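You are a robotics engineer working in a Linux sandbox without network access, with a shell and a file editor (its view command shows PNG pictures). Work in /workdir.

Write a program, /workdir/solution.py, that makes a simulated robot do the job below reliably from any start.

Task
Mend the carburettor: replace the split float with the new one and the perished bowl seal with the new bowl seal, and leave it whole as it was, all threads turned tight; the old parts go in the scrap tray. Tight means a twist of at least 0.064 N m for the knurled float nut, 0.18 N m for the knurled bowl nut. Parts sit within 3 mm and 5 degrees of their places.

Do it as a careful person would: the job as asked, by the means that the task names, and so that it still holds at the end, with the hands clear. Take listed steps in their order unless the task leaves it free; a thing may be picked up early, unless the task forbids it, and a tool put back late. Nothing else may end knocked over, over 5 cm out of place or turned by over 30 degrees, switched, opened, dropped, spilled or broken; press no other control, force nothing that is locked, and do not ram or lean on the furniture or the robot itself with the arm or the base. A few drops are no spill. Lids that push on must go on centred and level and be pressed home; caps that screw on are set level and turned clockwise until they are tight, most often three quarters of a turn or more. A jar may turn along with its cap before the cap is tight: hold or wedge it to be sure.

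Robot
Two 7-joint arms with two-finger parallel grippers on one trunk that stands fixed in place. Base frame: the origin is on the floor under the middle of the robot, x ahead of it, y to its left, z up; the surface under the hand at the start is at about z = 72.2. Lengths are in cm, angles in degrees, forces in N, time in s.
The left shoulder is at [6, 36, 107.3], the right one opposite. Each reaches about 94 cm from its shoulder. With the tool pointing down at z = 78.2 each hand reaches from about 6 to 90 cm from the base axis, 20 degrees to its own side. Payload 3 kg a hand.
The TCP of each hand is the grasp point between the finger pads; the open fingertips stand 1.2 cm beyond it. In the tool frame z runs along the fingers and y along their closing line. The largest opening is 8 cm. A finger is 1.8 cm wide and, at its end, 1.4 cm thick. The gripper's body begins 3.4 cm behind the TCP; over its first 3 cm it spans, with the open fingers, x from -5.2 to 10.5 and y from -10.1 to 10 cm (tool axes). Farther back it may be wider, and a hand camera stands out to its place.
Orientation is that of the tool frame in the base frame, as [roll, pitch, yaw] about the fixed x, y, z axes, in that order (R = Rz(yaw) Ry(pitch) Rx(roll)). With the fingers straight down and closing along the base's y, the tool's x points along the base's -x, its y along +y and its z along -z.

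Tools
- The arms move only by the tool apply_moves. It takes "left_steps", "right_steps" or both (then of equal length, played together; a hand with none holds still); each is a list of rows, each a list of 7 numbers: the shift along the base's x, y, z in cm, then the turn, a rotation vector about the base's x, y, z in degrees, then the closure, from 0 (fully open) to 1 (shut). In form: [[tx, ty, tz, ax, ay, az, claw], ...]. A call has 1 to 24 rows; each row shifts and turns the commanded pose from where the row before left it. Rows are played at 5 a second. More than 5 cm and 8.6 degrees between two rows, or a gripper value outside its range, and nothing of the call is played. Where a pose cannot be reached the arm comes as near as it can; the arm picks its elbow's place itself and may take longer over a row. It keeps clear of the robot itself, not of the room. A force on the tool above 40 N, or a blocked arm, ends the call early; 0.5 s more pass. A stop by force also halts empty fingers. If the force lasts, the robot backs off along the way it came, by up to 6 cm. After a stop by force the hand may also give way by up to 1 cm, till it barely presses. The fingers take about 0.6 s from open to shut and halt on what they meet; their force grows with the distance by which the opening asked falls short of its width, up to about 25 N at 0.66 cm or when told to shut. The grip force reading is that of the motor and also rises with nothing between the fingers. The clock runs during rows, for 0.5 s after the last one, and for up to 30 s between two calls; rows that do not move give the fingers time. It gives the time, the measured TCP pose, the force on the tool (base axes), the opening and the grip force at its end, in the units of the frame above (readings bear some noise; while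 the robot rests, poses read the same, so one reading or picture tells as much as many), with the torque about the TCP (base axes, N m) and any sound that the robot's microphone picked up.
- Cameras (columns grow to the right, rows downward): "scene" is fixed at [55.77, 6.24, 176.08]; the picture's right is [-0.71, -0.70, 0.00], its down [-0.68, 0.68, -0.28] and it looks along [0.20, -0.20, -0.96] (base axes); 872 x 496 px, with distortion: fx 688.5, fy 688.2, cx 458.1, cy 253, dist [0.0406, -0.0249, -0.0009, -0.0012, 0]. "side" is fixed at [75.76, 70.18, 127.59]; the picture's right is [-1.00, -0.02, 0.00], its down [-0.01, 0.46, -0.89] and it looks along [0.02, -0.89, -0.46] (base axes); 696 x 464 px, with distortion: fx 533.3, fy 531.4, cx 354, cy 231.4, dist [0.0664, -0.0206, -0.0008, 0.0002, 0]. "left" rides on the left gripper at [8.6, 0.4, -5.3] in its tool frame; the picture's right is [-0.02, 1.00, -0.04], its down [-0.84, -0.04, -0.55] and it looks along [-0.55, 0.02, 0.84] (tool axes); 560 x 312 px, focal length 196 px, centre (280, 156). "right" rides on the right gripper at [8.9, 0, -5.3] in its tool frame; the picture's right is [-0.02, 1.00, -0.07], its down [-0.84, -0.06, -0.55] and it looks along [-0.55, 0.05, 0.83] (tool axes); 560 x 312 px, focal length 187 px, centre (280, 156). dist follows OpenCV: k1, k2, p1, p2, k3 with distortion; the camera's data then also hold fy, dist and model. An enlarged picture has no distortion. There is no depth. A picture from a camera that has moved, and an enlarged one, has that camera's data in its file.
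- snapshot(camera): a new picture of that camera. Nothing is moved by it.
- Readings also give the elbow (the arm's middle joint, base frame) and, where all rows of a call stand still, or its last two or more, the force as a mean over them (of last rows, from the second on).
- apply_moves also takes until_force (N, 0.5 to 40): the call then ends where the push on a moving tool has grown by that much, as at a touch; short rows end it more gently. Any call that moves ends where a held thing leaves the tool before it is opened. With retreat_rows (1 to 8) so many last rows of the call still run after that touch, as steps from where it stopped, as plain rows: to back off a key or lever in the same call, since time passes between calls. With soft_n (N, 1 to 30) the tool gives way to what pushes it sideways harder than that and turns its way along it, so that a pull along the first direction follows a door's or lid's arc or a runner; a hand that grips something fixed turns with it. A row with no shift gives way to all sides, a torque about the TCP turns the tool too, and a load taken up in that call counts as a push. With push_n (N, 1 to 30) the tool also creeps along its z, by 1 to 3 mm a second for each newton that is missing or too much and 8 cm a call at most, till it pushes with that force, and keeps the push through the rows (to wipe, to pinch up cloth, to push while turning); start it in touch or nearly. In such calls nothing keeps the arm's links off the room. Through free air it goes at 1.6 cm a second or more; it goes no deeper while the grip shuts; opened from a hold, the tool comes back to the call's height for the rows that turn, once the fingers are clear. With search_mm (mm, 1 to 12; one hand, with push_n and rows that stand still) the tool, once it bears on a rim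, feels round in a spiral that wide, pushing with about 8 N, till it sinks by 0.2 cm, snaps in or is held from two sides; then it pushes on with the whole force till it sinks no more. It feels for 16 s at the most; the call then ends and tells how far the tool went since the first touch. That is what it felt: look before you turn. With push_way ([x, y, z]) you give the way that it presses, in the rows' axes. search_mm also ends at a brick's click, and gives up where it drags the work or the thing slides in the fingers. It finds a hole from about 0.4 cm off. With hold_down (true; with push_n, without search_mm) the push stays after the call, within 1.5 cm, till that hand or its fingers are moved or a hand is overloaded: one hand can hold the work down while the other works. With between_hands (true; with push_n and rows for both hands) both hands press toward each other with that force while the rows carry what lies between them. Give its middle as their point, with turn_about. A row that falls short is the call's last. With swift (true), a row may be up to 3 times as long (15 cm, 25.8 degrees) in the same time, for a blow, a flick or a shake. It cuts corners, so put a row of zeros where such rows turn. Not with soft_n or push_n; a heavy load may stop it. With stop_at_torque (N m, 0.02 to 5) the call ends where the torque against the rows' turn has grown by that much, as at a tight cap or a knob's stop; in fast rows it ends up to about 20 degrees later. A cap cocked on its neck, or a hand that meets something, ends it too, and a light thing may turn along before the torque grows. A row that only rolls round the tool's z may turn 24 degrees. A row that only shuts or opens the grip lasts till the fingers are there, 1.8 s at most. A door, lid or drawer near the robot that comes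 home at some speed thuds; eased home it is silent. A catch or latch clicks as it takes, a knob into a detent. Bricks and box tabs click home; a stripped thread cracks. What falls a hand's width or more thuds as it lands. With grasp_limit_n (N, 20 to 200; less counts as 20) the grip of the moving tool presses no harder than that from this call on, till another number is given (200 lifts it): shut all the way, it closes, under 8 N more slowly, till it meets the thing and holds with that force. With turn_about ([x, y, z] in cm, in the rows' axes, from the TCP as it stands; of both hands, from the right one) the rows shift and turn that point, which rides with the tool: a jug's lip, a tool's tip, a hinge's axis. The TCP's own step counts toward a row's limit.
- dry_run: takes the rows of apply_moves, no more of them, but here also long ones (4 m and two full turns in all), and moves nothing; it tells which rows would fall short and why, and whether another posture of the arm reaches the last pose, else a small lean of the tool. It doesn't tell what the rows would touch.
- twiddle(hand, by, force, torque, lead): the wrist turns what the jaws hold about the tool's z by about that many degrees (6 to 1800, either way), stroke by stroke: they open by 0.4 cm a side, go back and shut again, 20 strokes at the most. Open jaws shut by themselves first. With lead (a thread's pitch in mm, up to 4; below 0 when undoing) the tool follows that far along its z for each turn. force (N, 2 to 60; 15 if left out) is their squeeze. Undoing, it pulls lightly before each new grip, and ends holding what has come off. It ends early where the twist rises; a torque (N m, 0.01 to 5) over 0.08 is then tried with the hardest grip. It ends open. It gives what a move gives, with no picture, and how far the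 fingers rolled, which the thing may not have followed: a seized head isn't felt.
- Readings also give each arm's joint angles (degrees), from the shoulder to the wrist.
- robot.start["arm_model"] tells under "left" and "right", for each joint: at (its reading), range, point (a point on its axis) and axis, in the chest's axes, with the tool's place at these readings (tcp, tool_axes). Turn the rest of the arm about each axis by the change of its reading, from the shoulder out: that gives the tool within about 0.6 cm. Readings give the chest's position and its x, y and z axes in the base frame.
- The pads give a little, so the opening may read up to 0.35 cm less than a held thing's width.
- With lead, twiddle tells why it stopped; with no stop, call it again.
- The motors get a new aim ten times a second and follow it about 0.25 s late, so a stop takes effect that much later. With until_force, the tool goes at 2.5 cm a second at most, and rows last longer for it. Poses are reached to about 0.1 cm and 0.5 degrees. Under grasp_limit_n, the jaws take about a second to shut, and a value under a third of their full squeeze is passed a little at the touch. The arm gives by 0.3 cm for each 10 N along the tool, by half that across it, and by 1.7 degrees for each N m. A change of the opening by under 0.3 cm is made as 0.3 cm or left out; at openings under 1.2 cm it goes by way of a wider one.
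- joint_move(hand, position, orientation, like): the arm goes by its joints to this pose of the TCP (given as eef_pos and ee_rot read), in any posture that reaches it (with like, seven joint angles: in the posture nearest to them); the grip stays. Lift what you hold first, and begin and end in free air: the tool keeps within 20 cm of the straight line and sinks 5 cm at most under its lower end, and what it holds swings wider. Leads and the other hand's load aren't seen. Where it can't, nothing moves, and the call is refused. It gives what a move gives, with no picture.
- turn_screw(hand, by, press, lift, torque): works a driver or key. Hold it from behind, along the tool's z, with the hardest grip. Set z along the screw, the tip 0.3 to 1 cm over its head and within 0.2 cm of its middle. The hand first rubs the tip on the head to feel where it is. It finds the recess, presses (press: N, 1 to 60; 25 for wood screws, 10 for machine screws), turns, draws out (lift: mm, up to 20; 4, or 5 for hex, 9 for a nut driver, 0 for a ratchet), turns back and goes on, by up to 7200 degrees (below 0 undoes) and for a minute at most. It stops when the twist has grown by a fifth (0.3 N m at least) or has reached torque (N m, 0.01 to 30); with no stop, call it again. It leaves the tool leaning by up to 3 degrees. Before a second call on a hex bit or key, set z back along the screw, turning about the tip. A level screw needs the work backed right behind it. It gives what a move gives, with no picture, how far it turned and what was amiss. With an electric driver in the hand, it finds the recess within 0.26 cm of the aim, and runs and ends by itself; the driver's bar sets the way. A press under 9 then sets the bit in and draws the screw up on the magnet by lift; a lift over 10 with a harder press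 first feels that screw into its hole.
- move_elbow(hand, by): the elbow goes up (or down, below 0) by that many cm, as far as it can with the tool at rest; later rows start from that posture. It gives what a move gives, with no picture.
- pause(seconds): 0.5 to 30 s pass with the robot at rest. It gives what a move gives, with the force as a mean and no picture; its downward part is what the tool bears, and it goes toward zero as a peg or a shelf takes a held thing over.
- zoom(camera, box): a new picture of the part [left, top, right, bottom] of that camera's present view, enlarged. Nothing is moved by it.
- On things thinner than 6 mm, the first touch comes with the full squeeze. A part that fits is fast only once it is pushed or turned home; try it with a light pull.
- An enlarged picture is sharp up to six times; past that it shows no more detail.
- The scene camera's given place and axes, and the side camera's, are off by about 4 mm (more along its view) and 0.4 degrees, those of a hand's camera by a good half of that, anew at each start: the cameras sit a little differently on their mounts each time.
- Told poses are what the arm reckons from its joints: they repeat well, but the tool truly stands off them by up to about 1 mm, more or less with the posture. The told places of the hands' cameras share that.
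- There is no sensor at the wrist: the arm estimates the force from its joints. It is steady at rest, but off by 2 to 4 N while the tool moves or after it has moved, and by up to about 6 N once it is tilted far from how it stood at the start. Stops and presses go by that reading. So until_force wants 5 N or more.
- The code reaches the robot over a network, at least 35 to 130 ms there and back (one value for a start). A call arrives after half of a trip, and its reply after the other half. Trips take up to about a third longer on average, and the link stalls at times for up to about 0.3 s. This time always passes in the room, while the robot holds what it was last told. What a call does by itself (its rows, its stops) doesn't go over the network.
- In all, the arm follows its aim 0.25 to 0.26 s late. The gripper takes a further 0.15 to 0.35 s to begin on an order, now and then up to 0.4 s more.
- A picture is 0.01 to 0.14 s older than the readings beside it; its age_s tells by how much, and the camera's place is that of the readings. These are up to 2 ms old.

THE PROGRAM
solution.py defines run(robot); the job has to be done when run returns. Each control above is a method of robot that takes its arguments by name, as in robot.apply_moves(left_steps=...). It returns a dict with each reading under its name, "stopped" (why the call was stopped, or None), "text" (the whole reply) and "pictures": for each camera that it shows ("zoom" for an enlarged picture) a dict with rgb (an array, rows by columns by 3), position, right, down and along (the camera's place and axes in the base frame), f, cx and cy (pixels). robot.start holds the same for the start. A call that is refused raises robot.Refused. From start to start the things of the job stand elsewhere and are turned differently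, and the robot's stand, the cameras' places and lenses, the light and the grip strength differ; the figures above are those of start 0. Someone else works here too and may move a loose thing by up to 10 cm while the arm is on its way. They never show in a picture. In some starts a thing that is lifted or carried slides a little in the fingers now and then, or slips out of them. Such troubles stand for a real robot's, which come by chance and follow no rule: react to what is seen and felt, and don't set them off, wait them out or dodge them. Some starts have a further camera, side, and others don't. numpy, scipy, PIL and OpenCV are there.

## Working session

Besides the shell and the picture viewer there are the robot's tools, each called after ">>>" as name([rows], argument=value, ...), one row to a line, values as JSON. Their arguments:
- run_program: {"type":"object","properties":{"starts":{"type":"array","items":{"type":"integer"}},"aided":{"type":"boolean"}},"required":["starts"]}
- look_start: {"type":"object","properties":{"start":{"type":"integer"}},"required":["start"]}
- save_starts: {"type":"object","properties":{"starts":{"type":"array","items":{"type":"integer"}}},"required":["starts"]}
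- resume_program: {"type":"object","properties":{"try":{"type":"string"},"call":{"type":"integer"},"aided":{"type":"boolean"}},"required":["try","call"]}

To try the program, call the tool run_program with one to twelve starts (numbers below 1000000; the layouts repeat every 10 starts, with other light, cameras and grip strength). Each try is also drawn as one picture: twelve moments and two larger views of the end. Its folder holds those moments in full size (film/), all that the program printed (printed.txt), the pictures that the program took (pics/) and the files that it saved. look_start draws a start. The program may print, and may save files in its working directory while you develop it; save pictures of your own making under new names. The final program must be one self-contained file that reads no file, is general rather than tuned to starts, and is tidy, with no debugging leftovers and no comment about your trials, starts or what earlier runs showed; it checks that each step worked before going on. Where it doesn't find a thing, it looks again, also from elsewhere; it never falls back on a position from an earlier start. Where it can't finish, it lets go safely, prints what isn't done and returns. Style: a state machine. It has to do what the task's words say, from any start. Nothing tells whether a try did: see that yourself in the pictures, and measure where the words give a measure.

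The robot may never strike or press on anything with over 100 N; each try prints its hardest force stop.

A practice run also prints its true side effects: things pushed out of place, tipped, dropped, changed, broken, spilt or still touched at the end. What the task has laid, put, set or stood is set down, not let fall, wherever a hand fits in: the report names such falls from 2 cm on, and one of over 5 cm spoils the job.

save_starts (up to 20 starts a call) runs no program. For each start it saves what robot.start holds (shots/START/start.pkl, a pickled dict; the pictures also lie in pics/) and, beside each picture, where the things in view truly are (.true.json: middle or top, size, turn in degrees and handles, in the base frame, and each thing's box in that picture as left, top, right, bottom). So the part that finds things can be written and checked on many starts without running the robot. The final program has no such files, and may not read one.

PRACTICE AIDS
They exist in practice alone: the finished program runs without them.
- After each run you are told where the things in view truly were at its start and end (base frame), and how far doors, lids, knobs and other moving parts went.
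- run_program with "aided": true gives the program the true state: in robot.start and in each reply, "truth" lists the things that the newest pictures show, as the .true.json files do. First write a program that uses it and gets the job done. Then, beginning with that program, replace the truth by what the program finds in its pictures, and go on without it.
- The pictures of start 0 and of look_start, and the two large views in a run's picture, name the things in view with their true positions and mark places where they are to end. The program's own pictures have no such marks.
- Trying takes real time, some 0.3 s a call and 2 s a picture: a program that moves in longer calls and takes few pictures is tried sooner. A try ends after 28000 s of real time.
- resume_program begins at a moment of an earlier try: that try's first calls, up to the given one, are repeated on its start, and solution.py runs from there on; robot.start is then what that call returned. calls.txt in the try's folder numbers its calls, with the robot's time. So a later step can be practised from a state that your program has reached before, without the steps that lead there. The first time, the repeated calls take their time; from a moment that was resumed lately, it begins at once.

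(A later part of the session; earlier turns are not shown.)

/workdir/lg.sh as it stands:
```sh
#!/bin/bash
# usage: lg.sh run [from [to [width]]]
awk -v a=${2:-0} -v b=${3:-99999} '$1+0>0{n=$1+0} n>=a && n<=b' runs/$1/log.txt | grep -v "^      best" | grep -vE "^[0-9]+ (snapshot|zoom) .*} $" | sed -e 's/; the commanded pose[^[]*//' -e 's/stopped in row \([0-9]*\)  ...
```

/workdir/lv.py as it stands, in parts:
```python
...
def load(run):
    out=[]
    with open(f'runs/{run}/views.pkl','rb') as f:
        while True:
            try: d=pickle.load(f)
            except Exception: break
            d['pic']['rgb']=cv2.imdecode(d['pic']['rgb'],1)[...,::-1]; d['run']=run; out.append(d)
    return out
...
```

>>> run_program(starts=[0,1,2,3,4,5,6,7,8,9,22,24], aided=true)

```text
start 0: the program ran to its end; ended at 1517 s after 792 calls; force stops 1, the hardest at 40 N; side effects: none; picture: runs/051_start0/film.png
truly, at the start (base frame, cm): new bowl seal middle [72.4, -37.3, 72.4], turned -91.0 degrees; new float middle [78.5, -31.0, 73.0], turned -96.0 degrees; float bowl middle [71.2, -14.6, 80.7], turned -105.0 degrees; knurled bowl nut middle [71.2, -14.6, 83.9], turned 50.0 degrees; perished bowl seal middle [71.2, -14.6, 78.6], turned -105.0 degrees; carb scrap top [88.2, 11.3, 72.6], turned -113.0 degrees
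truly, at the end (base frame, cm): new bowl seal middle [71.2, -14.6, 78.6], turned -73.0 degrees; new float middle [71.2, -14.6, 80.1], turned -102.0 degrees; float bowl middle [71.2, -14.6, 80.7], turned -125.0 degrees; fibre washer middle [71.2, -14.6, 82.9], turned -103.0 degrees; knurled float nut middle [71.2, -14.6, 81.5], turned -17.0 degrees; knurled bowl nut middle [71.2, -14.6, 83.8], turned 66.0 degrees; split float middle [85.5, 8.5, 73.3], turned -158.0 degrees; perished bowl seal middle [88.8, 14.3, 72.8], turned -97.0 degrees; carb scrap top [88.0, 11.4, 72.6], turned -113.0 degrees
INJECT split float 11.0 0.1 | 197 Trouble in 'take off the split float': the part slipped out of the fingers
INJECT perished bowl seal 10.5 0.2 | 253 Trouble in 'take off the perished seal': the part slipped out of the fingers
348 Trouble in 'take off the perished seal': the perished bowl seal lies askew
441 Trouble in 'take off the perished seal': the perished bowl seal lies askew
INJECT new bowl seal 3.9 22.6 | 529 Trouble in 'lay on the new seal': the part slipped out of the fingers
INJECT float bowl 5.7 18.0 | 664 Trouble in 'fit the bowl': the part slipped out of the fingers
The carburettor is mended, and the old parts are in the scrap tray.
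real 1961

start 1: the program ran to its end; ended at 1025 s after 530 calls; force stops 0; side effects: none; picture: runs/051_start1/film.png
truly, at the start (base frame, cm): new bowl seal middle [79.2, -23.8, 71.6], turned -63.0 degrees; new float middle [70.2, -28.8, 72.2], turned -82.0 degrees; float bowl middle [74.6, -3.4, 80.2], turned -95.0 degrees; knurled bowl nut middle [74.6, -3.4, 83.5], turned -95.0 degrees; perished bowl seal middle [74.6, -3.4, 78.0], turned -95.0 degrees; carb scrap top [84.7, 21.8, 71.8], turned -111.0 degrees; scrap tray middle [84.7, 21.8, 72.5], turned -111.0 degrees; leaflet middle [100.5, -18.2, 84.2], turned -84.0 degrees
truly, at the end (base frame, cm): new bowl seal middle [74.6, -3.5, 78.0], turned -29.0 degrees; new float middle [74.6, -3.4, 79.6], turned -63.0 degrees; float bowl middle [74.6, -3.5, 80.3], turned -96.0 degrees; knurled bowl nut middle [74.6, -3.4, 83.5], turned -135.0 degrees; split float middle [82.1, 18.9, 72.6], turned -57.0 degrees; perished bowl seal middle [85.4, 25.2, 72.0], turned -26.0 degrees; carb scrap top [84.7, 21.8, 71.8], turned -111.0 degrees
INJECT split float 14.7 0.0 | 194 Trouble in 'take off the split float': the part slipped out of the fingers
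INJECT perished bowl seal 4.6 19.9 | 273 Trouble in 'scrap the perished seal': the part slipped out of the fingers
The carburettor is mended, and the old parts are in the scrap tray.
real 1330

start 2: the program ran to its end; ended at 1003 s after 513 calls; force stops 0; side effects: none; picture: runs/051_start2/film.png
truly, at the start (base frame, cm): new bowl seal middle [72.9, -16.9, 72.5], turned -98.0 degrees; new float middle [75.3, 0.1, 73.1], turned -109.0 degrees; float bowl middle [73.9, 9.5, 81.3], turned -87.0 degrees; fibre washer middle [73.9, 9.5, 83.5], turned -87.0 degrees; knurled bowl nut middle [73.9, 9.5, 84.7], turned -17.0 degrees; perished bowl seal middle [73.9, 9.5, 79.0], turned -87.0 degrees; carb scrap top [81.5, 40.5, 72.8], turned -74.0 degrees
truly, at the end (base frame, cm): new bowl seal middle [73.9, 9.5, 79.0], turned -82.0 degrees; new float middle [73.9, 9.4, 80.6], turned -96.0 degrees; float bowl middle [73.9, 9.5, 81.3], turned -8.0 degrees; fibre washer middle [73.9, 9.4, 83.5], turned -88.0 degrees; knurled bowl nut middle [73.9, 9.5, 84.5], turned 174.0 degrees; split float middle [80.7, 36.7, 73.6], turned 154.0 degrees; perished bowl seal middle [79.5, 43.3, 73.0], turned -64.0 degrees; carb scrap top [81.5, 40.5, 72.8], turned -74.0 degrees
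INJECT split float 5.0 21.2 | 162 Trouble in 'scrap the split float': the part slipped out of the fingers
INJECT float nut 3.7 16.2 | 323 Trouble in 'start the float nut': the part slipped out of the fingers
INJECT float bowl 14.2 0.0 | 412 Trouble in 'fit the bowl': the part slipped out of the fingers
The carburettor is mended, and the old parts are in the scrap tray.
real 1246

start 3: the program ran to its end; ended at 1057 s after 567 calls; force stops 0; side effects: none; picture: runs/051_start3/film.png
truly, at the start (base frame, cm): new bowl seal middle [68.9, -19.8, 73.1], turned -70.0 degrees; new float middle [67.4, -6.0, 73.7], turned -85.0 degrees; float bowl middle [72.3, 8.7, 82.4], turned -88.0 degrees; fibre washer middle [72.3, 8.7, 84.8], turned -88.0 degrees; knurled bowl nut middle [72.3, 8.7, 85.9], turned 173.0 degrees; perished bowl seal middle [72.3, 8.7, 80.0], turned -88.0 degrees; carb scrap top [79.0, 36.0, 73.2], turned -102.0 degrees
truly, at the end (base frame, cm): new bowl seal middle [72.4, 8.7, 80.0], turned -48.0 degrees; new float middle [72.4, 8.6, 81.7], turned -54.0 degrees; float bowl middle [72.4, 8.7, 82.4], turned -58.0 degrees; fibre washer middle [72.3, 8.7, 84.8], turned -90.0 degrees; knurled bowl nut middle [72.3, 8.7, 85.8], turned -115.0 degrees; split float middle [78.1, 32.6, 74.1], turned 110.0 degrees; perished bowl seal middle [80.0, 34.4, 74.5], turned -11.0 degrees; carb scrap top [79.0, 36.0, 73.2], turned -102.0 degrees
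INJECT float nut 1.2 28.9 | INJECT float nut 3.8 28.8 | 336 Trouble in 'start the float nut': the part slipped out of the fingers
INJECT bowl nut 15.7 0.1 | 475 Trouble in 'start the bowl nut': the part slipped out of the fingers
The carburettor is mended, and the old parts are in the scrap tray.
real 1342

start 4: the program ran to its end; ended at 916 s after 489 calls; force stops 0; side effects: none; picture: runs/051_start4/film.png
truly, at the start (base frame, cm): new bowl seal middle [73.2, -4.2, 72.9], turned -104.0 degrees; new float middle [78.4, 13.4, 73.5], turned -132.0 degrees; float bowl middle [72.4, 20.6, 81.8], turned -79.0 degrees; knurled bowl nut middle [72.4, 20.6, 85.1], turned 38.0 degrees; perished bowl seal middle [72.4, 20.6, 79.5], turned -79.0 degrees; carb scrap top [75.2, 51.0, 73.1], turned -67.0 degrees; scrap tray middle [75.2, 51.0, 73.7], turned -67.0 degrees
truly, at the end (base frame, cm): new bowl seal middle [72.5, 20.5, 79.5], turned -87.0 degrees; new float middle [72.5, 20.6, 81.1], turned -176.0 degrees; float bowl middle [72.4, 20.6, 81.8], turned -99.0 degrees; knurled bowl nut middle [72.4, 20.6, 85.1], turned -116.0 degrees; split float middle [74.4, 47.1, 73.9], turned 137.0 degrees; perished bowl seal middle [72.6, 53.4, 73.3], turned -54.0 degrees; carb scrap top [75.2, 51.0, 73.1], turned -67.0 degrees
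INJECT bowl nut 1.2 18.7 | INJECT fibre washer 9.3 16.3 | 96 Trouble in 'take off the fibre washer': the part slipped out of the fingers
INJECT float nut 1.2 18.9 | INJECT perished bowl seal 2.3 30.5 | 220 Trouble in 'scrap the perished seal': the part slipped out of the fingers
INJECT new float 4.8 18.9 | 266 Trouble in 'fit the new float': the part slipped out of the fingers
The carburettor is mended, and the old parts are in the scrap tray.
real 1165

start 5: the program ran to its end; ended at 912 s after 476 calls; force stops 0; side effects: none; picture: runs/051_start5/film.png
truly, at the start (base frame, cm): new bowl seal middle [77.1, -29.1, 72.7], turned -109.0 degrees; new float middle [64.2, -29.9, 73.3], turned -91.0 degrees; float bowl middle [74.0, -7.5, 81.5], turned -99.0 degrees; fibre washer middle [74.0, -7.5, 83.8], turned -99.0 degrees; knurled bowl nut middle [74.0, -7.5, 84.8], turned -99.0 degrees; perished bowl seal middle [74.0, -7.5, 79.3], turned -99.0 degrees; carb scrap top [88.2, 16.1, 72.9], turned -88.0 degrees; scrap tray middle [88.2, 16.1, 73.7], turned -88.0 degrees
truly, at the end (base frame, cm): new bowl seal middle [74.0, -7.4, 79.3], turned -94.0 degrees; new float middle [74.0, -7.4, 80.9], turned -74.0 degrees; float bowl middle [74.0, -7.5, 81.5], turned -100.0 degrees; fibre washer middle [73.9, -7.4, 83.8], turned -88.0 degrees; knurled bowl nut middle [74.0, -7.5, 84.8], turned 62.0 degrees; split float middle [87.6, 12.4, 73.8], turned -91.0 degrees; perished bowl seal middle [88.0, 19.9, 73.1], turned -38.0 degrees; carb scrap top [88.2, 16.1, 72.9], turned -88.0 degrees
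The carburettor is mended, and the old parts are in the scrap tray.
real 1191

start 6: the program ran to its end; ended at 971 s after 498 calls; force stops 0; side effects: none; picture: runs/051_start6/film.png
truly, at the start (base frame, cm): new bowl seal middle [70.4, -26.7, 73.0], turned -88.0 degrees; new float middle [78.1, -20.3, 73.6], turned -144.0 degrees; float bowl middle [74.8, -0.8, 82.1], turned -95.0 degrees; fibre washer middle [74.8, -0.8, 84.4], turned -95.0 degrees; knurled bowl nut middle [74.8, -0.8, 85.6], turned 88.0 degrees; perished bowl seal middle [74.8, -0.8, 79.7], turned -95.0 degrees; carb scrap top [85.9, 28.4, 73.1], turned -92.0 degrees
truly, at the end (base frame, cm): new bowl seal middle [74.8, -0.8, 79.7], turned -67.0 degrees; new float middle [74.8, -0.8, 81.4], turned -130.0 degrees; float bowl middle [74.8, -0.8, 82.1], turned -96.0 degrees; fibre washer middle [74.8, -0.8, 84.4], turned -85.0 degrees; knurled bowl nut middle [74.8, -0.8, 85.4], turned -150.0 degrees; split float middle [83.4, 25.3, 74.0], turned -33.0 degrees; perished bowl seal middle [84.5, 32.3, 73.3], turned -140.0 degrees; carb scrap top [85.9, 28.4, 73.1], turned -92.0 degrees
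INJECT perished bowl seal 13.1 7.6 | 210 Trouble in 'take off the perished seal': the part slipped out of the fingers
INJECT bowl nut 13.7 0.1 | The carburettor is mended, and the old parts are in the scrap tray.
real 1274

start 7: the program ran to its end; ended at 2179 s after 1463 calls; force stops 1, the hardest at 56 N; side effects: none; picture: runs/051_start7/film.png
truly, at the start (base frame, cm): new bowl seal middle [73.5, -24.8, 73.2], turned -85.0 degrees; new float middle [65.0, -23.9, 73.8], turned -87.0 degrees; float bowl middle [72.6, -8.5, 82.5], turned -99.0 degrees; fibre washer middle [72.6, -8.5, 85.0], turned -99.0 degrees; knurled bowl nut middle [72.6, -8.5, 86.1], turned 164.0 degrees; perished bowl seal middle [72.6, -8.5, 80.1], turned -99.0 degrees; carb scrap top [87.3, 18.7, 73.3], turned -83.0 degrees
truly, at the end (base frame, cm): new bowl seal middle [72.6, -8.6, 80.1], turned -156.0 degrees; new float middle [72.6, -8.5, 81.8], turned -167.0 degrees; float bowl middle [72.6, -8.5, 82.5], turned -106.0 degrees; fibre washer middle [72.7, -8.5, 85.0], turned -83.0 degrees; knurled bowl nut middle [113.1, -58.5, 74.3], turned -19.0 degrees; split float middle [85.0, 15.5, 74.2], turned -44.0 degrees; perished bowl seal middle [85.6, 22.7, 73.5], turned -49.0 degrees; carb scrap top [87.3, 18.7, 73.3], turned -83.0 degrees
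158 Trouble in 'take off the float nut': the part slipped out of the fingers
INJECT split float 11.9 0.0 | 174 Trouble in 'take off the split float': the part slipped out of the fingers
INJECT perished bowl seal 9.9 0.2 | 228 Trouble in 'take off the perished seal': the part slipped out of the fingers
273 Trouble in 'scrap the perished seal': the fingers shut to 0.0 cm instead of on the perished bowl seal
INJECT new bowl seal 4.0 18.8 | 311 Trouble in 'lay on the new seal': the part slipped out of the fingers
INJECT bowl nut 15.7 0.0 | 505 Trouble in 'start the bowl nut': the part slipped out of the fingers
622 Trouble in 'start the bowl nut': the bowl nut lies out of reach
728 Trouble in 'start the bowl nut': the bowl nut lies out of reach
905 Trouble in 'start the bowl nut': the bowl nut lies out of reach
996 Trouble in 'start the bowl nut': the bowl nut lies out of reach
1102 Trouble in 'start the bowl nut': the bowl nut lies out of reach
1192 Trouble in 'start the bowl nut': the bowl nut lies out of reach
1285 Trouble in 'start the bowl nut': the bowl nut lies out of reach
1461 Trouble in 'start the bowl nut': the bowl nut lies out of reach
Not done: start the bowl nut, tighten the bowl nut, take the hands away
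real 2510

start 8: the program ran to its end; ended at 1158 s after 705 calls; force stops 0; side effects: none; picture: runs/051_start8/film.png
truly, at the start (base frame, cm): new bowl seal middle [68.2, -29.1, 71.7], turned -69.0 degrees; new float middle [84.3, -12.5, 72.3], turned -110.0 degrees; float bowl middle [73.8, 0.5, 80.6], turned -95.0 degrees; knurled bowl nut middle [73.8, 0.5, 83.9], turned -95.0 degrees; perished bowl seal middle [73.8, 0.5, 78.3], turned -95.0 degrees; carb scrap top [84.0, 27.1, 71.9], turned -103.0 degrees
truly, at the end (base frame, cm): new bowl seal middle [68.2, -29.1, 71.7], turned -69.0 degrees; new float middle [84.3, -12.5, 72.3], turned -110.0 degrees; float bowl middle [74.8, -41.4, 73.6], turned -127.0 degrees; fibre washer middle [78.3, -22.9, 71.7], turned -112.0 degrees; knurled float nut middle [61.8, -13.7, 72.0], turned 148.0 degrees; knurled bowl nut middle [70.3, -17.9, 72.3], turned -117.0 degrees; split float middle [82.0, 23.5, 72.7], turned -122.0 degrees; perished bowl seal middle [74.0, 0.0, 81.8], turned -151.0 degrees; carb scrap top [84.0, 27.0, 71.9], turned -103.0 degrees
INJECT float bowl 3.0 39.7 | 121 Trouble in 'take off the bowl': the float bowl found nothing to rest on
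INJECT split float 12.9 0.0 | 194 Trouble in 'take off the split float': the part slipped out of the fingers
INJECT split float 4.2 18.9 | 231 Trouble in 'scrap the split float': the part slipped out of the fingers
INJECT perished bowl seal 8.0 0.2 | 268 Trouble in 'take off the perished seal': the part slipped out of the fingers
496 Trouble in 'take off the perished seal': the perished bowl seal was not found
703 Trouble in 'take off the perished seal': the perished bowl seal was not found
Not done: take off the perished seal, scrap the perished seal, lay on the new seal, press the new seal home, fit the new float, start the float nut, tighten the float nut, fit the bowl, fit the fibre washer, start the bowl nut, tighten the bowl nut, take the hands away
real 1360

start 9: the program ran to its end; ended at 754 s after 489 calls; force stops 5, the hardest at 61 N; side effects: carb old seal is still touched; picture: runs/051_start9/film.png
truly, at the start (base frame, cm): new bowl seal middle [80.2, -4.8, 71.2], turned -112.0 degrees; new float middle [70.8, -2.6, 71.8], turned -96.0 degrees; float bowl middle [73.7, 13.8, 80.0], turned -84.0 degrees; fibre washer middle [73.7, 13.8, 82.3], turned -84.0 degrees; knurled bowl nut middle [73.7, 13.8, 83.4], turned -76.0 degrees; perished bowl seal middle [73.7, 13.8, 77.7], turned -84.0 degrees; carb scrap top [81.5, 43.9, 71.4], turned -90.0 degrees
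truly, at the end (base frame, cm): new bowl seal middle [80.2, -4.8, 71.2], turned -112.0 degrees; new float middle [70.8, -2.6, 71.8], turned -96.0 degrees; float bowl middle [66.8, 55.1, 73.1], turned -53.0 degrees; fibre washer middle [65.0, 40.8, 71.2], turned -61.0 degrees; knurled float nut middle [59.4, 25.7, 71.5], turned 143.0 degrees; knurled bowl nut middle [66.9, 31.3, 71.8], turned -151.0 degrees; split float middle [80.2, 40.0, 72.2], turned -178.0 degrees; perished bowl seal middle [40.1, 43.6, 103.6], turned -164.0 degrees; carb scrap top [81.6, 43.9, 71.4], turned -90.0 degrees
INJECT split float 5.5 17.2 | 164 Trouble in 'scrap the split float': the part slipped out of the fingers
INJECT perished bowl seal 4.2 19.1 | 201 Trouble in 'take off the perished seal': the part slipped out of the fingers
221 Trouble in 'scrap the perished seal': the fingers shut to 0.0 cm instead of on the perished bowl seal
INJECT perished bowl seal 4.4 23.7 | 246 Trouble in 'scrap the perished seal': the part slipped out of the fingers
262 Trouble in 'scrap the perished seal': the fingers shut to 0.0 cm instead of on the perished bowl seal
418 Trouble in 'scrap the perished seal': the left hand was stopped: stopped in row 6 (left hand): the force on the tool passed its limit at 43 N (the readings are from after the stop); the commanded pose is now the measured one
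426 Trouble in 'scrap the perished seal': the left hand was stopped: stopped in row 6 (left hand): the force on the tool passed its limit at 61 N (the readings are from after the stop); the commanded pose is now the measured one
434 Trouble in 'scrap the perished seal': the left hand was stopped: stopped in row 6 (left hand): the force on the tool passed its limit at 46 N (the readings are from after the stop); the commanded pose is now the measured one
442 Trouble in 'scrap the perished seal': the left hand was stopped: stopped in row 6 (left hand): the force on the tool passed its limit at 40 N (the readings are from after the stop); the commanded pose is now the measured one
461 Trouble in 'scrap the perished seal': the left hand met something
485 Trouble in 'scrap the perished seal': the left hand was stopped: stopped in row 6 (left hand): the force on the tool passed its limit at 56 N (the readings are from after the stop); the commanded pose is now the measured one
Not done: scrap the perished seal, lay on the new seal, press the new seal home, fit the new float, start the float nut, tighten the float nut, fit the bowl, fit the fibre washer, start the bowl nut, tighten the bowl nut, take the hands away
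real 1084

start 22: the program ran to its end; ended at 1003 s after 521 calls; force stops 0; side effects: none; picture: runs/051_start22/film.png
truly, at the start (base frame, cm): new bowl seal middle [72.9, -16.9, 72.5], turned -98.0 degrees; new float middle [75.3, 0.1, 73.1], turned -109.0 degrees; float bowl middle [73.9, 9.5, 81.3], turned -87.0 degrees; fibre washer middle [73.9, 9.5, 83.5], turned -87.0 degrees; knurled bowl nut middle [73.9, 9.5, 84.7], turned -17.0 degrees; perished bowl seal middle [73.9, 9.5, 79.0], turned -87.0 degrees; carb scrap top [81.5, 40.5, 72.8], turned -74.0 degrees
truly, at the end (base frame, cm): new bowl seal middle [74.0, 9.5, 79.0], turned -74.0 degrees; new float middle [73.9, 9.4, 80.6], turned -83.0 degrees; float bowl middle [73.9, 9.5, 81.3], turned 24.0 degrees; fibre washer middle [73.9, 9.5, 83.5], turned -119.0 degrees; knurled bowl nut middle [73.9, 9.5, 84.5], turned 168.0 degrees; split float middle [80.9, 36.7, 73.6], turned 130.0 degrees; perished bowl seal middle [80.0, 43.5, 73.0], turned -51.0 degrees; carb scrap top [81.5, 40.4, 72.8], turned -74.0 degrees
INJECT float bowl 12.4 0.0 | 109 Trouble in 'take off the bowl': the part slipped out of the fingers
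INJECT split float 2.2 28.6 | INJECT perished bowl seal 13.0 9.4 | 202 Trouble in 'take off the perished seal': the part slipped out of the fingers
INJECT new float 15.3 0.1 | 328 Trouble in 'fit the new float': the part slipped out of the fingers
The carburettor is mended, and the old parts are in the scrap tray.
real 1259

start 24: the program ran to its end; ended at 1202 s after 617 calls; force stops 0; side effects: none; picture: runs/051_start24/film.png
truly, at the start (base frame, cm): new bowl seal middle [73.2, -4.1, 72.9], turned -104.0 degrees; new float middle [78.4, 13.4, 73.5], turned -132.0 degrees; float bowl middle [72.4, 20.6, 81.8], turned -79.0 degrees; knurled bowl nut middle [72.4, 20.6, 85.1], turned 38.0 degrees; perished bowl seal middle [72.4, 20.6, 79.5], turned -79.0 degrees; carb scrap top [75.2, 51.0, 73.1], turned -67.0 degrees; scrap tray middle [75.2, 51.0, 73.7], turned -67.0 degrees
truly, at the end (base frame, cm): new bowl seal middle [72.5, 20.6, 79.5], turned -26.0 degrees; new float middle [72.5, 20.6, 81.1], turned -177.0 degrees; float bowl middle [72.4, 20.6, 81.8], turned -138.0 degrees; knurled bowl nut middle [72.4, 20.6, 85.1], turned -119.0 degrees; split float middle [74.5, 47.1, 73.9], turned 136.0 degrees; perished bowl seal middle [72.4, 53.7, 73.3], turned 16.0 degrees; carb scrap top [75.2, 51.0, 73.1], turned -67.0 degrees
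INJECT perished bowl seal 11.3 0.2 | 183 Trouble in 'take off the perished seal': the part slipped out of the fingers
INJECT new bowl seal 11.2 2.7 | 246 Trouble in 'lay on the new seal': the part slipped out of the fingers
264 Trouble in 'press the new seal home': the fingers shut to 5.21 cm instead of on the new bowl seal
281 Trouble in 'press the new seal home': the fingers shut to 5.21 cm instead of on the new bowl seal
298 Trouble in 'press the new seal home': the fingers shut to 5.21 cm instead of on the new bowl seal
317 Trouble in 'press the new seal home': the fingers shut to 5.21 cm instead of on the new bowl seal
334 Trouble in 'press the new seal home': the fingers shut to 5.21 cm instead of on the new bowl seal
352 Trouble in 'press the new seal home': the part slipped out of the fingers
437 Trouble in 'start the float nut': the fingers shut to 0.0 cm instead of on the float nut
The carburettor is mended, and the old parts are in the scrap tray.
real 1474
```

```bash
cd /workdir && cat > f.sh <<'E'
#!/bin/bash
./lg.sh $1 $2 $3 500 | grep -v "swing\|rise<" | sed -e 's/ n[0-9]* d\[[^]]*\]//' -e 's/the force on the tool passed its limit/LIMIT/; s/(the readings are from after the stop)//' | cut -c1-${4:-180}
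E
chmod +x f.sh; grep "=====" runs/051_start3/log.txt | sed -n '9,12p' | cut -c1-60; ./f.sh 051_start3 150 235 | grep "scrap\|SPOT" | sed 's/ F \[[^]]*\]//' | cut -c1-150; python3 - <<'E'
import pickle
s=pickle.load(open('runs/051_start3/snaps.pkl','rb'))
for k in sorted(s)[8:12]: print(k,s[k][0],s[k][1]['_tray'])
E
```

```text
===== scrap the split float call 177 axis [72.3, 8.69] table
===== take off the perished seal call 186 axis [72.3, 8.69] 
===== scrap the perished seal call 205 axis [72.3, 8.69] tab
===== lay on the new seal call 225 axis [72.3, 8.69] table 7
  SPOT float nut 0.86 table [62.88,35.99] floor 0.0  None
===== scrap the split float call 177 axis [72.3,8.69] table 72.89 size 1.12 front 182.0 real 442
178 travel<set_down<scrap L o0.0  p [76.96,28.76,78.2] a [-141.1,0.1,0.2] w 4.23  
179 travel<set_down<scrap L o0.0  p [77.87,32.61,77.37] a [175.3,0.1,0.3] w 4.23  
182 grip<release<scrap L o5.1  p [77.91,32.69,75.38] a [175.3,-0.1,-0.2] w 5.13  
184 snapshot look<scrap {'camera': 'left'}  [split float [77.9,32.7,74.1] t0 y109]
  SPOT split float 0.83 tray [77.83,32.68] floor 0.4  None
  SPOT OS 0.95 table [66.61,56.95] floor 0.0  None
===== scrap the perished seal call 205 axis [72.3,8.69] table 72.89 size 1.12 front 182.0 real 530
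  SPOT OS 0.95 table [66.61,56.95] floor 0.0  None
214 travel<set_down<scrap L o0.0  p [80,37.1,77.09] a [175,-0.1,0] w 0.51   [OS [79.8,34.4,76] t0 y-10]
219 grip<release<scrap L o1.5  p [79.96,37.04,74.71] a [175,-0,0.1] w 1.47   [OS [80,34.4,74.5] t21 y-11]
  SPOT OS 0.74 tray [79.84,34.47] floor 0.4  None
  SPOT NS 0.97 table [68.52,-20] floor 0.0  None
186 take off the perished seal {'middle': array([79.65892334, 36.0068573 ]), 'along': 77.79953002929688, 'sides': array([19.05297279, 11.41857624])}
205 scrap the perished seal {'middle': array([79.65892334, 36.0068573 ]), 'along': 77.79953002929688, 'sides': array([19.05297279, 11.41857624])}
225 lay on the new seal {'middle': array([79.65892334, 36.0068573 ]), 'along': 77.79953002929688, 'sides': array([19.05297279, 11.41857624])}
260 press the new seal home {'middle': array([79.65892334, 36.0068573 ]), 'along': 77.79953002929688, 'sides': array([19.05297279, 11.41857624])}
```

```bash
cd /workdir && ./f.sh 051_start9 246 268 | sed 's/ F \[[^]]*\]//'; echo ...; ./f.sh 051_start9 412 419; echo; ./f.sh 051_start24 246 282 | sed 's/ F \[[^]]*\]//' | cut -c1-150
```

```text
246 travel<set_down<scrap L o0.0  p [77.81,37.17,75.46] a [175.3,-0,0.1] w 0.0   [OS [77.1,36.9,73.2] t18 y75]
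!!!!! TROUBLE scrap the perished seal the part slipped out of the fingers
247 grip<release<recover L o0.9  p [77.81,37.17,75.46] a [175.3,-0,0.1] w 0.99   [OS [77,36.8,73.2] t17 y75]
248 feel<recover L o0.9 uf20 p [77.8,37.17,78.49] a [175.3,-0,-0] w 0.99   [OS [76.9,36.7,72.9] t40 y83]
249 move<glide<rise L o0.9  p [77.76,37.22,88.72] a [175.3,0.1,0.1] w 0.99  
===== take off the perished seal call 249 axis [73.74,13.78] table 71.05 size 1.063 front 186.0 real 610
250 travel<look_for<search_table L o8.0  p [77.79,37.1,88.77] a [0.9,-0,-0.5] w 8.01  
  SPOT OS 0.75 table [77.13,36.65] floor 0.4  None
===== scrap the perished seal call 252 axis [73.74,13.78] table 71.05 size 1.063 front 186.0 real 619
253 travel<approach<pick L o2.5  p [79.72,36.63,88.68] a [-89.5,-0.1,-0.1] w 2.46  
  SPOT OS 0.21 table [77.13,36.65] floor 0.4  None
258 move<glide<pick L o2.5  p [79.8,36.71,75.93] a [-89.4,-0.1,0] w 2.46   [OS [76.9,36.6,72.9] t39 y84]
259 move<glide<pick L o2.5  p [79.7,36.66,75.73] a [-89.4,-0.1,0] w 2.46   [OS [76.8,36.5,72.9] t35 y84]
260 feel<lower<lower L o2.5 uf5.0 p [79.7,36.67,73.26] a [-89.4,-0.1,0] w 2.46   [OS [76.8,36.4,72.8] t37 y88]
261 feel<lower<pick L o2.5 uf5.0 p [79.72,36.65,72.63] a [-89.4,-0.1,0] w 2.44 r8 TOUCH
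262 grip<hold<pick L o0.0  p [79.72,36.65,72.63] a [-89.4,-0.1,0.1] w 0.0   [OS [77,36.5,72.9] t38 y86]
!!!!! TROUBLE scrap the perished seal the fingers shut to 0.0 cm instead of on the OS
263 feel<recover L o0.0 uf20 p [79.69,36.69,75.69] a [-89.4,-0.1,0.1] w 0.0   [split float [80.2,40,72.2] t0 y-178] [OS [77.5,36.8,74.8] t46 y75] [carb scrap [81.6,
264 move<glide<rise L o0.0  p [79.66,36.65,88.72] a [-89.4,-0.1,0.1] w 0.0   [OS [79.4,36.8,87.1] t95 y93]
===== take off the perished seal call 264 axis [73.74,13.78] table 71.05 size 1.063 front 186.0 real 649
265 travel<look_for<search_table L o8.0  p [79.74,36.65,88.74] a [0.5,0.1,0] w 8.01   [OS [79.7,32.1,87.1] t91 y-180]
268 zoom look_closer<examine<spot_part {'camera': 'left','box': [233,137,413,237]}  [OS [79.7,32.1,87.1] t91 y180]
...
  SPOT OS 0.48 table [67.03,53.02] floor 0.0  None
413 travel<approach<pick L o2.5  p [67.71,50.47,88.66] a [-164.2,-0.1,0.1] F [-2.2,-0.2,0.2] w 2.42   [OS [67.3,52.1,87] t91 y21]
414 snapshot look<spot_part<spot_part {'camera': 'left'}  [OS [67.4,52.1,87.1] t91 y21]
415 zoom look_closer<examine<spot_part {'camera': 'left','box': [127,38,361,168]}  [OS [67.3,52.1,87.1] t91 y21]
  SPOT OS 0.44 table [67.03,53.02] floor 0.0  None
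418 move<glide<pick L o2.5  p [67.66,50.42,76.37] a [-164,0.3,0] F [-2.3,-1.1,0.8] w 2.42 r6 LIMIT at 43 N [OS [68.3,48.6,74.8] t100 y24]
!!!!! TROUBLE scrap the perished seal the left hand was stopped: r6 LIMIT at 43 N 
419 feel<recover L o2.5 uf20 p [67.65,50.43,79.39] a [-164.1,0.3,0] F [-1.9,-1.2,1.5] w 2.42   [OS [68.2,48.9,77.7] t90 y21]

246 feel<lower<lay_seal L o0.0 uf5.0 p [69.78,21.2,83.89] a [77,0.1,-13.3] w 0.0   [NS [71.4,21,81.1] t45 y-92]
!!!!! TROUBLE lay on the new seal the part slipped out of the fingers
247 grip<release<recover L o0.9  p [69.78,21.2,83.89] a [77,0.1,-13.3] w 1.0  
248 feel<recover L o0.9 uf20 p [69.77,21.16,86.91] a [77,0.1,-13.3] w 1.0  
249 move<glide<rise L o0.9  p [69.76,21.14,90.46] a [77,0.1,-13.3] w 1.0  
===== lay on the new seal call 249 axis [72.43,20.56] table 72.73 size 1.068 front 192.0 real 621
250 travel<ring_on_stud<_m L o8.0  p [70.55,16.98,90.47] a [-91,-0.3,0.2] w 7.99  
251 travel<ring_on_stud<_m L o8.0  p [70.53,16.93,90.47] a [-118.4,-35,-0.1] w 7.99  
  RING 0.75 [71.43,20.96] (160,)
===== press the new seal home call 253 axis [72.43,20.56] table 72.73 size 1.068 front 192.0 real 631
254 travel<ring_on_stud<_m L o8.0  p [70.51,16.96,90.46] a [-117.8,-35,-0.1] w 7.99  
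  RING 0.75 [71.43,20.86] (160,)
257 travel<ring_on_stud<_m L o8.0  p [70.46,16.86,90.49] a [-118,-35,0.5] w 7.99  
  RING 0.75 [71.43,20.96] (160,)
260 travel<grip_across<level_seal L o6.4  p [71.61,20.92,90.44] a [161.3,-44,-0.1] w 6.4  
261 move<grip_across<level_seal L o6.4  p [71.68,20.82,86.97] a [161.3,-44,-0.1] w 6.4  
262 feel<lower<grip_across L o6.4 uf5.0 p [71.69,20.8,80.95] a [161.3,-44,-0.1] w 6.4  
263 feel<lower<grip_across L o6.4 uf5.0 p [71.67,20.83,80] a [161.3,-44,-0.1] w 6.4  
264 grip<hold<grip_across L o0.0  p [71.59,20.82,80.02] a [161.3,-44,-0] w 5.21  
!!!!! TROUBLE press the new seal home the fingers shut to 5.21 cm instead of on the NS
265 grip<recover<<module> L o6.1  p [71.66,20.92,80] a [161.3,-44,-0] w 6.13  
266 feel<recover L o6.1 uf20 p [71.65,20.97,82.95] a [161.3,-44,-0.1] w 6.13  
267 move<glide<rise L o6.1  p [71.61,20.95,90.42] a [161.4,-44,-0.1] w 6.13  
===== lay on the new seal call 267 axis [72.43,20.56] table 72.73 size 1.068 front 192.0 real 662
268 travel<ring_on_stud<_m L o8.0  p [70.56,17,90.5] a [-118,-34.9,0] w 7.99  
  RING 0.75 [71.43,20.96] (160,)
===== press the new seal home call 270 axis [72.43,20.56] table 72.73 size 1.068 front 192.0 real 669
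271 travel<ring_on_stud<_m L o8.0  p [70.47,16.89,90.36] a [-118.1,-34.9,-0.1] w 7.99  
  RING 0.75 [71.43,20.96] (160,)
274 travel<ring_on_stud<_m L o8.0  p [70.52,16.94,90.49] a [-118.1,-35.4,-0.1] w 7.99  
  RING 0.75 [71.43,20.96] (160,)
277 travel<grip_across<level_seal L o6.4  p [71.47,20.83,90.47] a [160.8,-44,0.3] w 6.4  
278 move<grip_across<level_seal L o6.4  p [71.69,20.98,87.06] a [160.8,-44,0.1] w 6.4  
279 feel<lower<grip_across L o6.4 uf5.0 p [71.65,21.01,81.23] a [160.8,-44,-0] w 6.4  
280 feel<lower<grip_across L o6.4 uf5.0 p [71.66,20.96,80.03] a [160.8,-44,-0] w 6.4  
281 grip<hold<grip_across L o0.0  p [71.64,20.82,80.01] a [160.9,-44,-0] w 5.21  
!!!!! TROUBLE press the new seal home the fingers shut to 5.21 cm instead of on the NS
282 grip<recover<<module> L o6.1  p [71.64,20.82,80.01] a [161,-44,-0.1] w 6.13  
```

```bash
cd /workdir && ./f.sh 051_start8 266 700 | grep "RING\|\[OS\|INJECT" | sed 's/ F \[[^]]*\]//' | cut -c1-150 | head -12; echo; ./f.sh 051_start0 251 470 | grep "RING\|\[OS\|INJECT\|feel<press" | sed 's/ F \[[^]]*\]//' | cut -c1-150 | head -40
```

```text
266 move<pull_seal R o0.0  p [73.97,-0.91,82.63] a [98.5,44.7,0] w 5.39   [OS [73.7,0.4,82.6] t61 y-143]
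267 move<pull_seal R o0.0  p [74.08,-1.69,82.63] a [98.5,44.6,0] w 5.39   [OS [73.9,-0.4,82.6] t61 y-143]
268 move<pull_seal R o0.0  p [74.43,-3.57,83.06] a [98.3,26.9,-0.2] w 1.43 r3 the held thing left the tool[OS [74,-0.1,81.8] t76 y-151]
269 grip<release<recover R o2.3  p [74.43,-3.55,83.1] a [98.3,27,-0.1] w 2.31   [OS [74,0,81.8] t76 y-151]
  RING 0.4 [73.89,1.23] (100,)
  RING 0.41 [73.89,1.23] (100,)
  RING 0.4 [73.89,1.63] (100,)
  RING 0.4 [73.89,1.13] (100,)
  RING 0.4 [73.89,1.33] (100,)

253 move<pull_seal R o0.0  p [71.18,-14.89,82.7] a [91.6,26.4,0.2] w 0.86   [OS [70.6,-14,78.7] t43 y-119]
  RING 0.62 [70.57,-14.06] (140,)
  RING 0.6 [70.57,-14.06] (140,)
  RING 0.6 [70.57,-14.06] (140,)
270 grip<hold<grip_across R o0.0  p [70.76,-14.17,79.06] a [140.3,-44.3,-0.3] w 5.1   [OS [70.5,-14,78.7] t43 y-120]
271 feel<level_seal<press_seal R o0.0 uf15 p [70.67,-14.12,79.69] a [140.4,-44.1,0] w 5.06 r4 TOUCH[OS [70.5,-14,79.2] t45 y-123]
272 move<level_seal<press_seal R o0.0  p [71.33,-14.92,82.06] a [116.3,-43.8,0.2] w 5.04   [OS [71.1,-14.5,81.6] t36 y-146]
273 move<level_seal<press_seal R o0.0  p [71.28,-14.93,82.03] a [115.7,-44.3,0] w 5.04   [OS [71.1,-14.5,81.5] t36 y-147]
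274 move<level_seal<press_seal R o0.0  p [71.28,-14.89,82.02] a [116.3,-43.8,0.2] w 5.04   [OS [71.1,-14.5,81.5] t36 y-146]
275 feel<level_seal<press_seal R o0.0 uf14 p [71.36,-14.89,79.46] a [115.8,-43.7,-0.4] w 5.06   [OS [71.2,-14.4,79.2] t15 y-143]
276 grip<release<level_seal R o6.0  p [71.36,-14.9,79.46] a [115.8,-43.7,-0.5] w 6.06   [OS [71.2,-14.5,79] t11 y-142]
  RING 0.67 [71.27,-14.56] (None,)
285 feel<press_seal<pull_seal R o4.7 uf29 p [71.16,-14.5,80.61] a [116,-34.9,0] w 4.66 r18 TOUCH[OS [71.2,-14.6,78.9] t9 y-142]
  RING 0.68 [71.27,-14.66] (None,)
294 grip<hold<grip_across R o0.0  p [71.35,-14.88,79.08] a [116.1,-44.1,0.2] w 5.15   [OS [71.2,-14.6,79] t9 y-142]
295 feel<level_seal<press_seal R o0.0 uf15 p [71.37,-14.93,82.1] a [116.1,-44,0.2] w 5.15   [OS [71.2,-14.6,82] t9 y-142]
296 move<level_seal<press_seal R o0.0  p [71.28,-14.83,82.1] a [116.1,-44.1,0.2] w 5.15   [OS [71.1,-14.5,82] t9 y-142]
297 feel<level_seal<press_seal R o0.0 uf14 p [71.29,-14.84,79.18] a [116.1,-44.1,0.2] w 5.15   [OS [71.1,-14.5,79] t9 y-142]
  RING 0.68 [71.17,-14.66] (None,)
307 feel<press_seal<pull_seal R o4.7 uf29 p [71.17,-14.52,80.6] a [116,-34.9,-0] w 4.67 r17 TOUCH[OS [71.2,-14.6,78.9] t9 y-142]
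  RING 0.68 [71.27,-14.66] (None,)
316 grip<hold<grip_across R o0.0  p [71.35,-14.88,78.99] a [115.5,-44.1,-0.4] w 5.17   [OS [71.2,-14.6,78.9] t9 y-143]
317 feel<level_seal<press_seal R o0.0 uf15 p [71.38,-14.8,82.04] a [115.5,-44.1,-0.3] w 5.17   [OS [71.2,-14.5,82] t9 y-143]
318 move<level_seal<press_seal R o0.0  p [71.31,-14.89,82.06] a [115.4,-44.1,-0.4] w 5.17   [OS [71.2,-14.6,82] t9 y-143]
319 move<level_seal<press_seal R o0.0  p [71.22,-14.8,81.92] a [116.7,-43.9,0.6] w 5.17   [OS [71.1,-14.5,81.9] t9 y-142]
320 move<level_seal<press_seal R o0.0  p [71.31,-14.89,82.08] a [115.9,-44.1,-0.4] w 5.17   [OS [71.2,-14.6,82] t9 y-142]
321 move<level_seal<press_seal R o0.0  p [71.3,-14.85,81.95] a [116,-44.3,0.3] w 5.17   [OS [71.1,-14.5,81.9] t9 y-143]
322 feel<level_seal<press_seal R o0.0 uf14 p [71.27,-14.85,79.12] a [115.9,-44.3,0.3] w 5.17   [OS [71.1,-14.5,79] t9 y-143]
  RING 0.71 [71.17,-14.66] (None,)
332 feel<press_seal<pull_seal R o4.7 uf29 p [71.18,-14.54,80.62] a [115.8,-35.2,-0.3] w 4.66 r18 TOUCH[OS [71.1,-14.6,79] t9 y-143]
  RING 0.68 [71.27,-14.66] (None,)
341 grip<hold<grip_across R o0.0  p [71.38,-14.86,79.07] a [115.9,-43.8,-0] w 5.18   [OS [71.2,-14.6,79] t9 y-143]
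342 feel<level_seal<press_seal R o0.0 uf15 p [71.34,-14.85,82.1] a [115.9,-43.8,-0] w 5.18   [OS [71.2,-14.6,82] t9 y-143]
343 move<level_seal<press_seal R o0.0  p [71.3,-14.78,82.1] a [115.7,-44.3,-0.2] w 5.18   [OS [71.1,-14.5,82] t10 y-143]
344 move<level_seal<press_seal R o0.0  p [71.28,-14.96,82.11] a [115.9,-43.8,0] w 5.18   [OS [71.1,-14.7,82] t9 y-143]
345 move<level_seal<press_seal R o0.0  p [71.28,-14.79,82.11] a [115.9,-43.8,0] w 5.18   [OS [71.1,-14.5,82] t9 y-143]
346 move<level_seal<press_seal R o0.0  p [71.25,-14.9,82.11] a [116.3,-44.3,-0.2] w 5.18   [OS [71.1,-14.6,82] t10 y-143]
347 feel<level_seal<press_seal R o0.0 uf14 p [71.24,-14.89,79.12] a [116.2,-44.3,-0.2] w 5.18   [OS [71.1,-14.6,79] t10 y-143]
  RING 0.73 [71.17,-14.66] (None,)
358 feel<press_seal<pull_seal R o4.7 uf29 p [71.22,-14.47,80.61] a [116,-35.4,-0.4] w 4.67 r18 TOUCH[OS [71.1,-14.6,78.9] t9 y-142]
```

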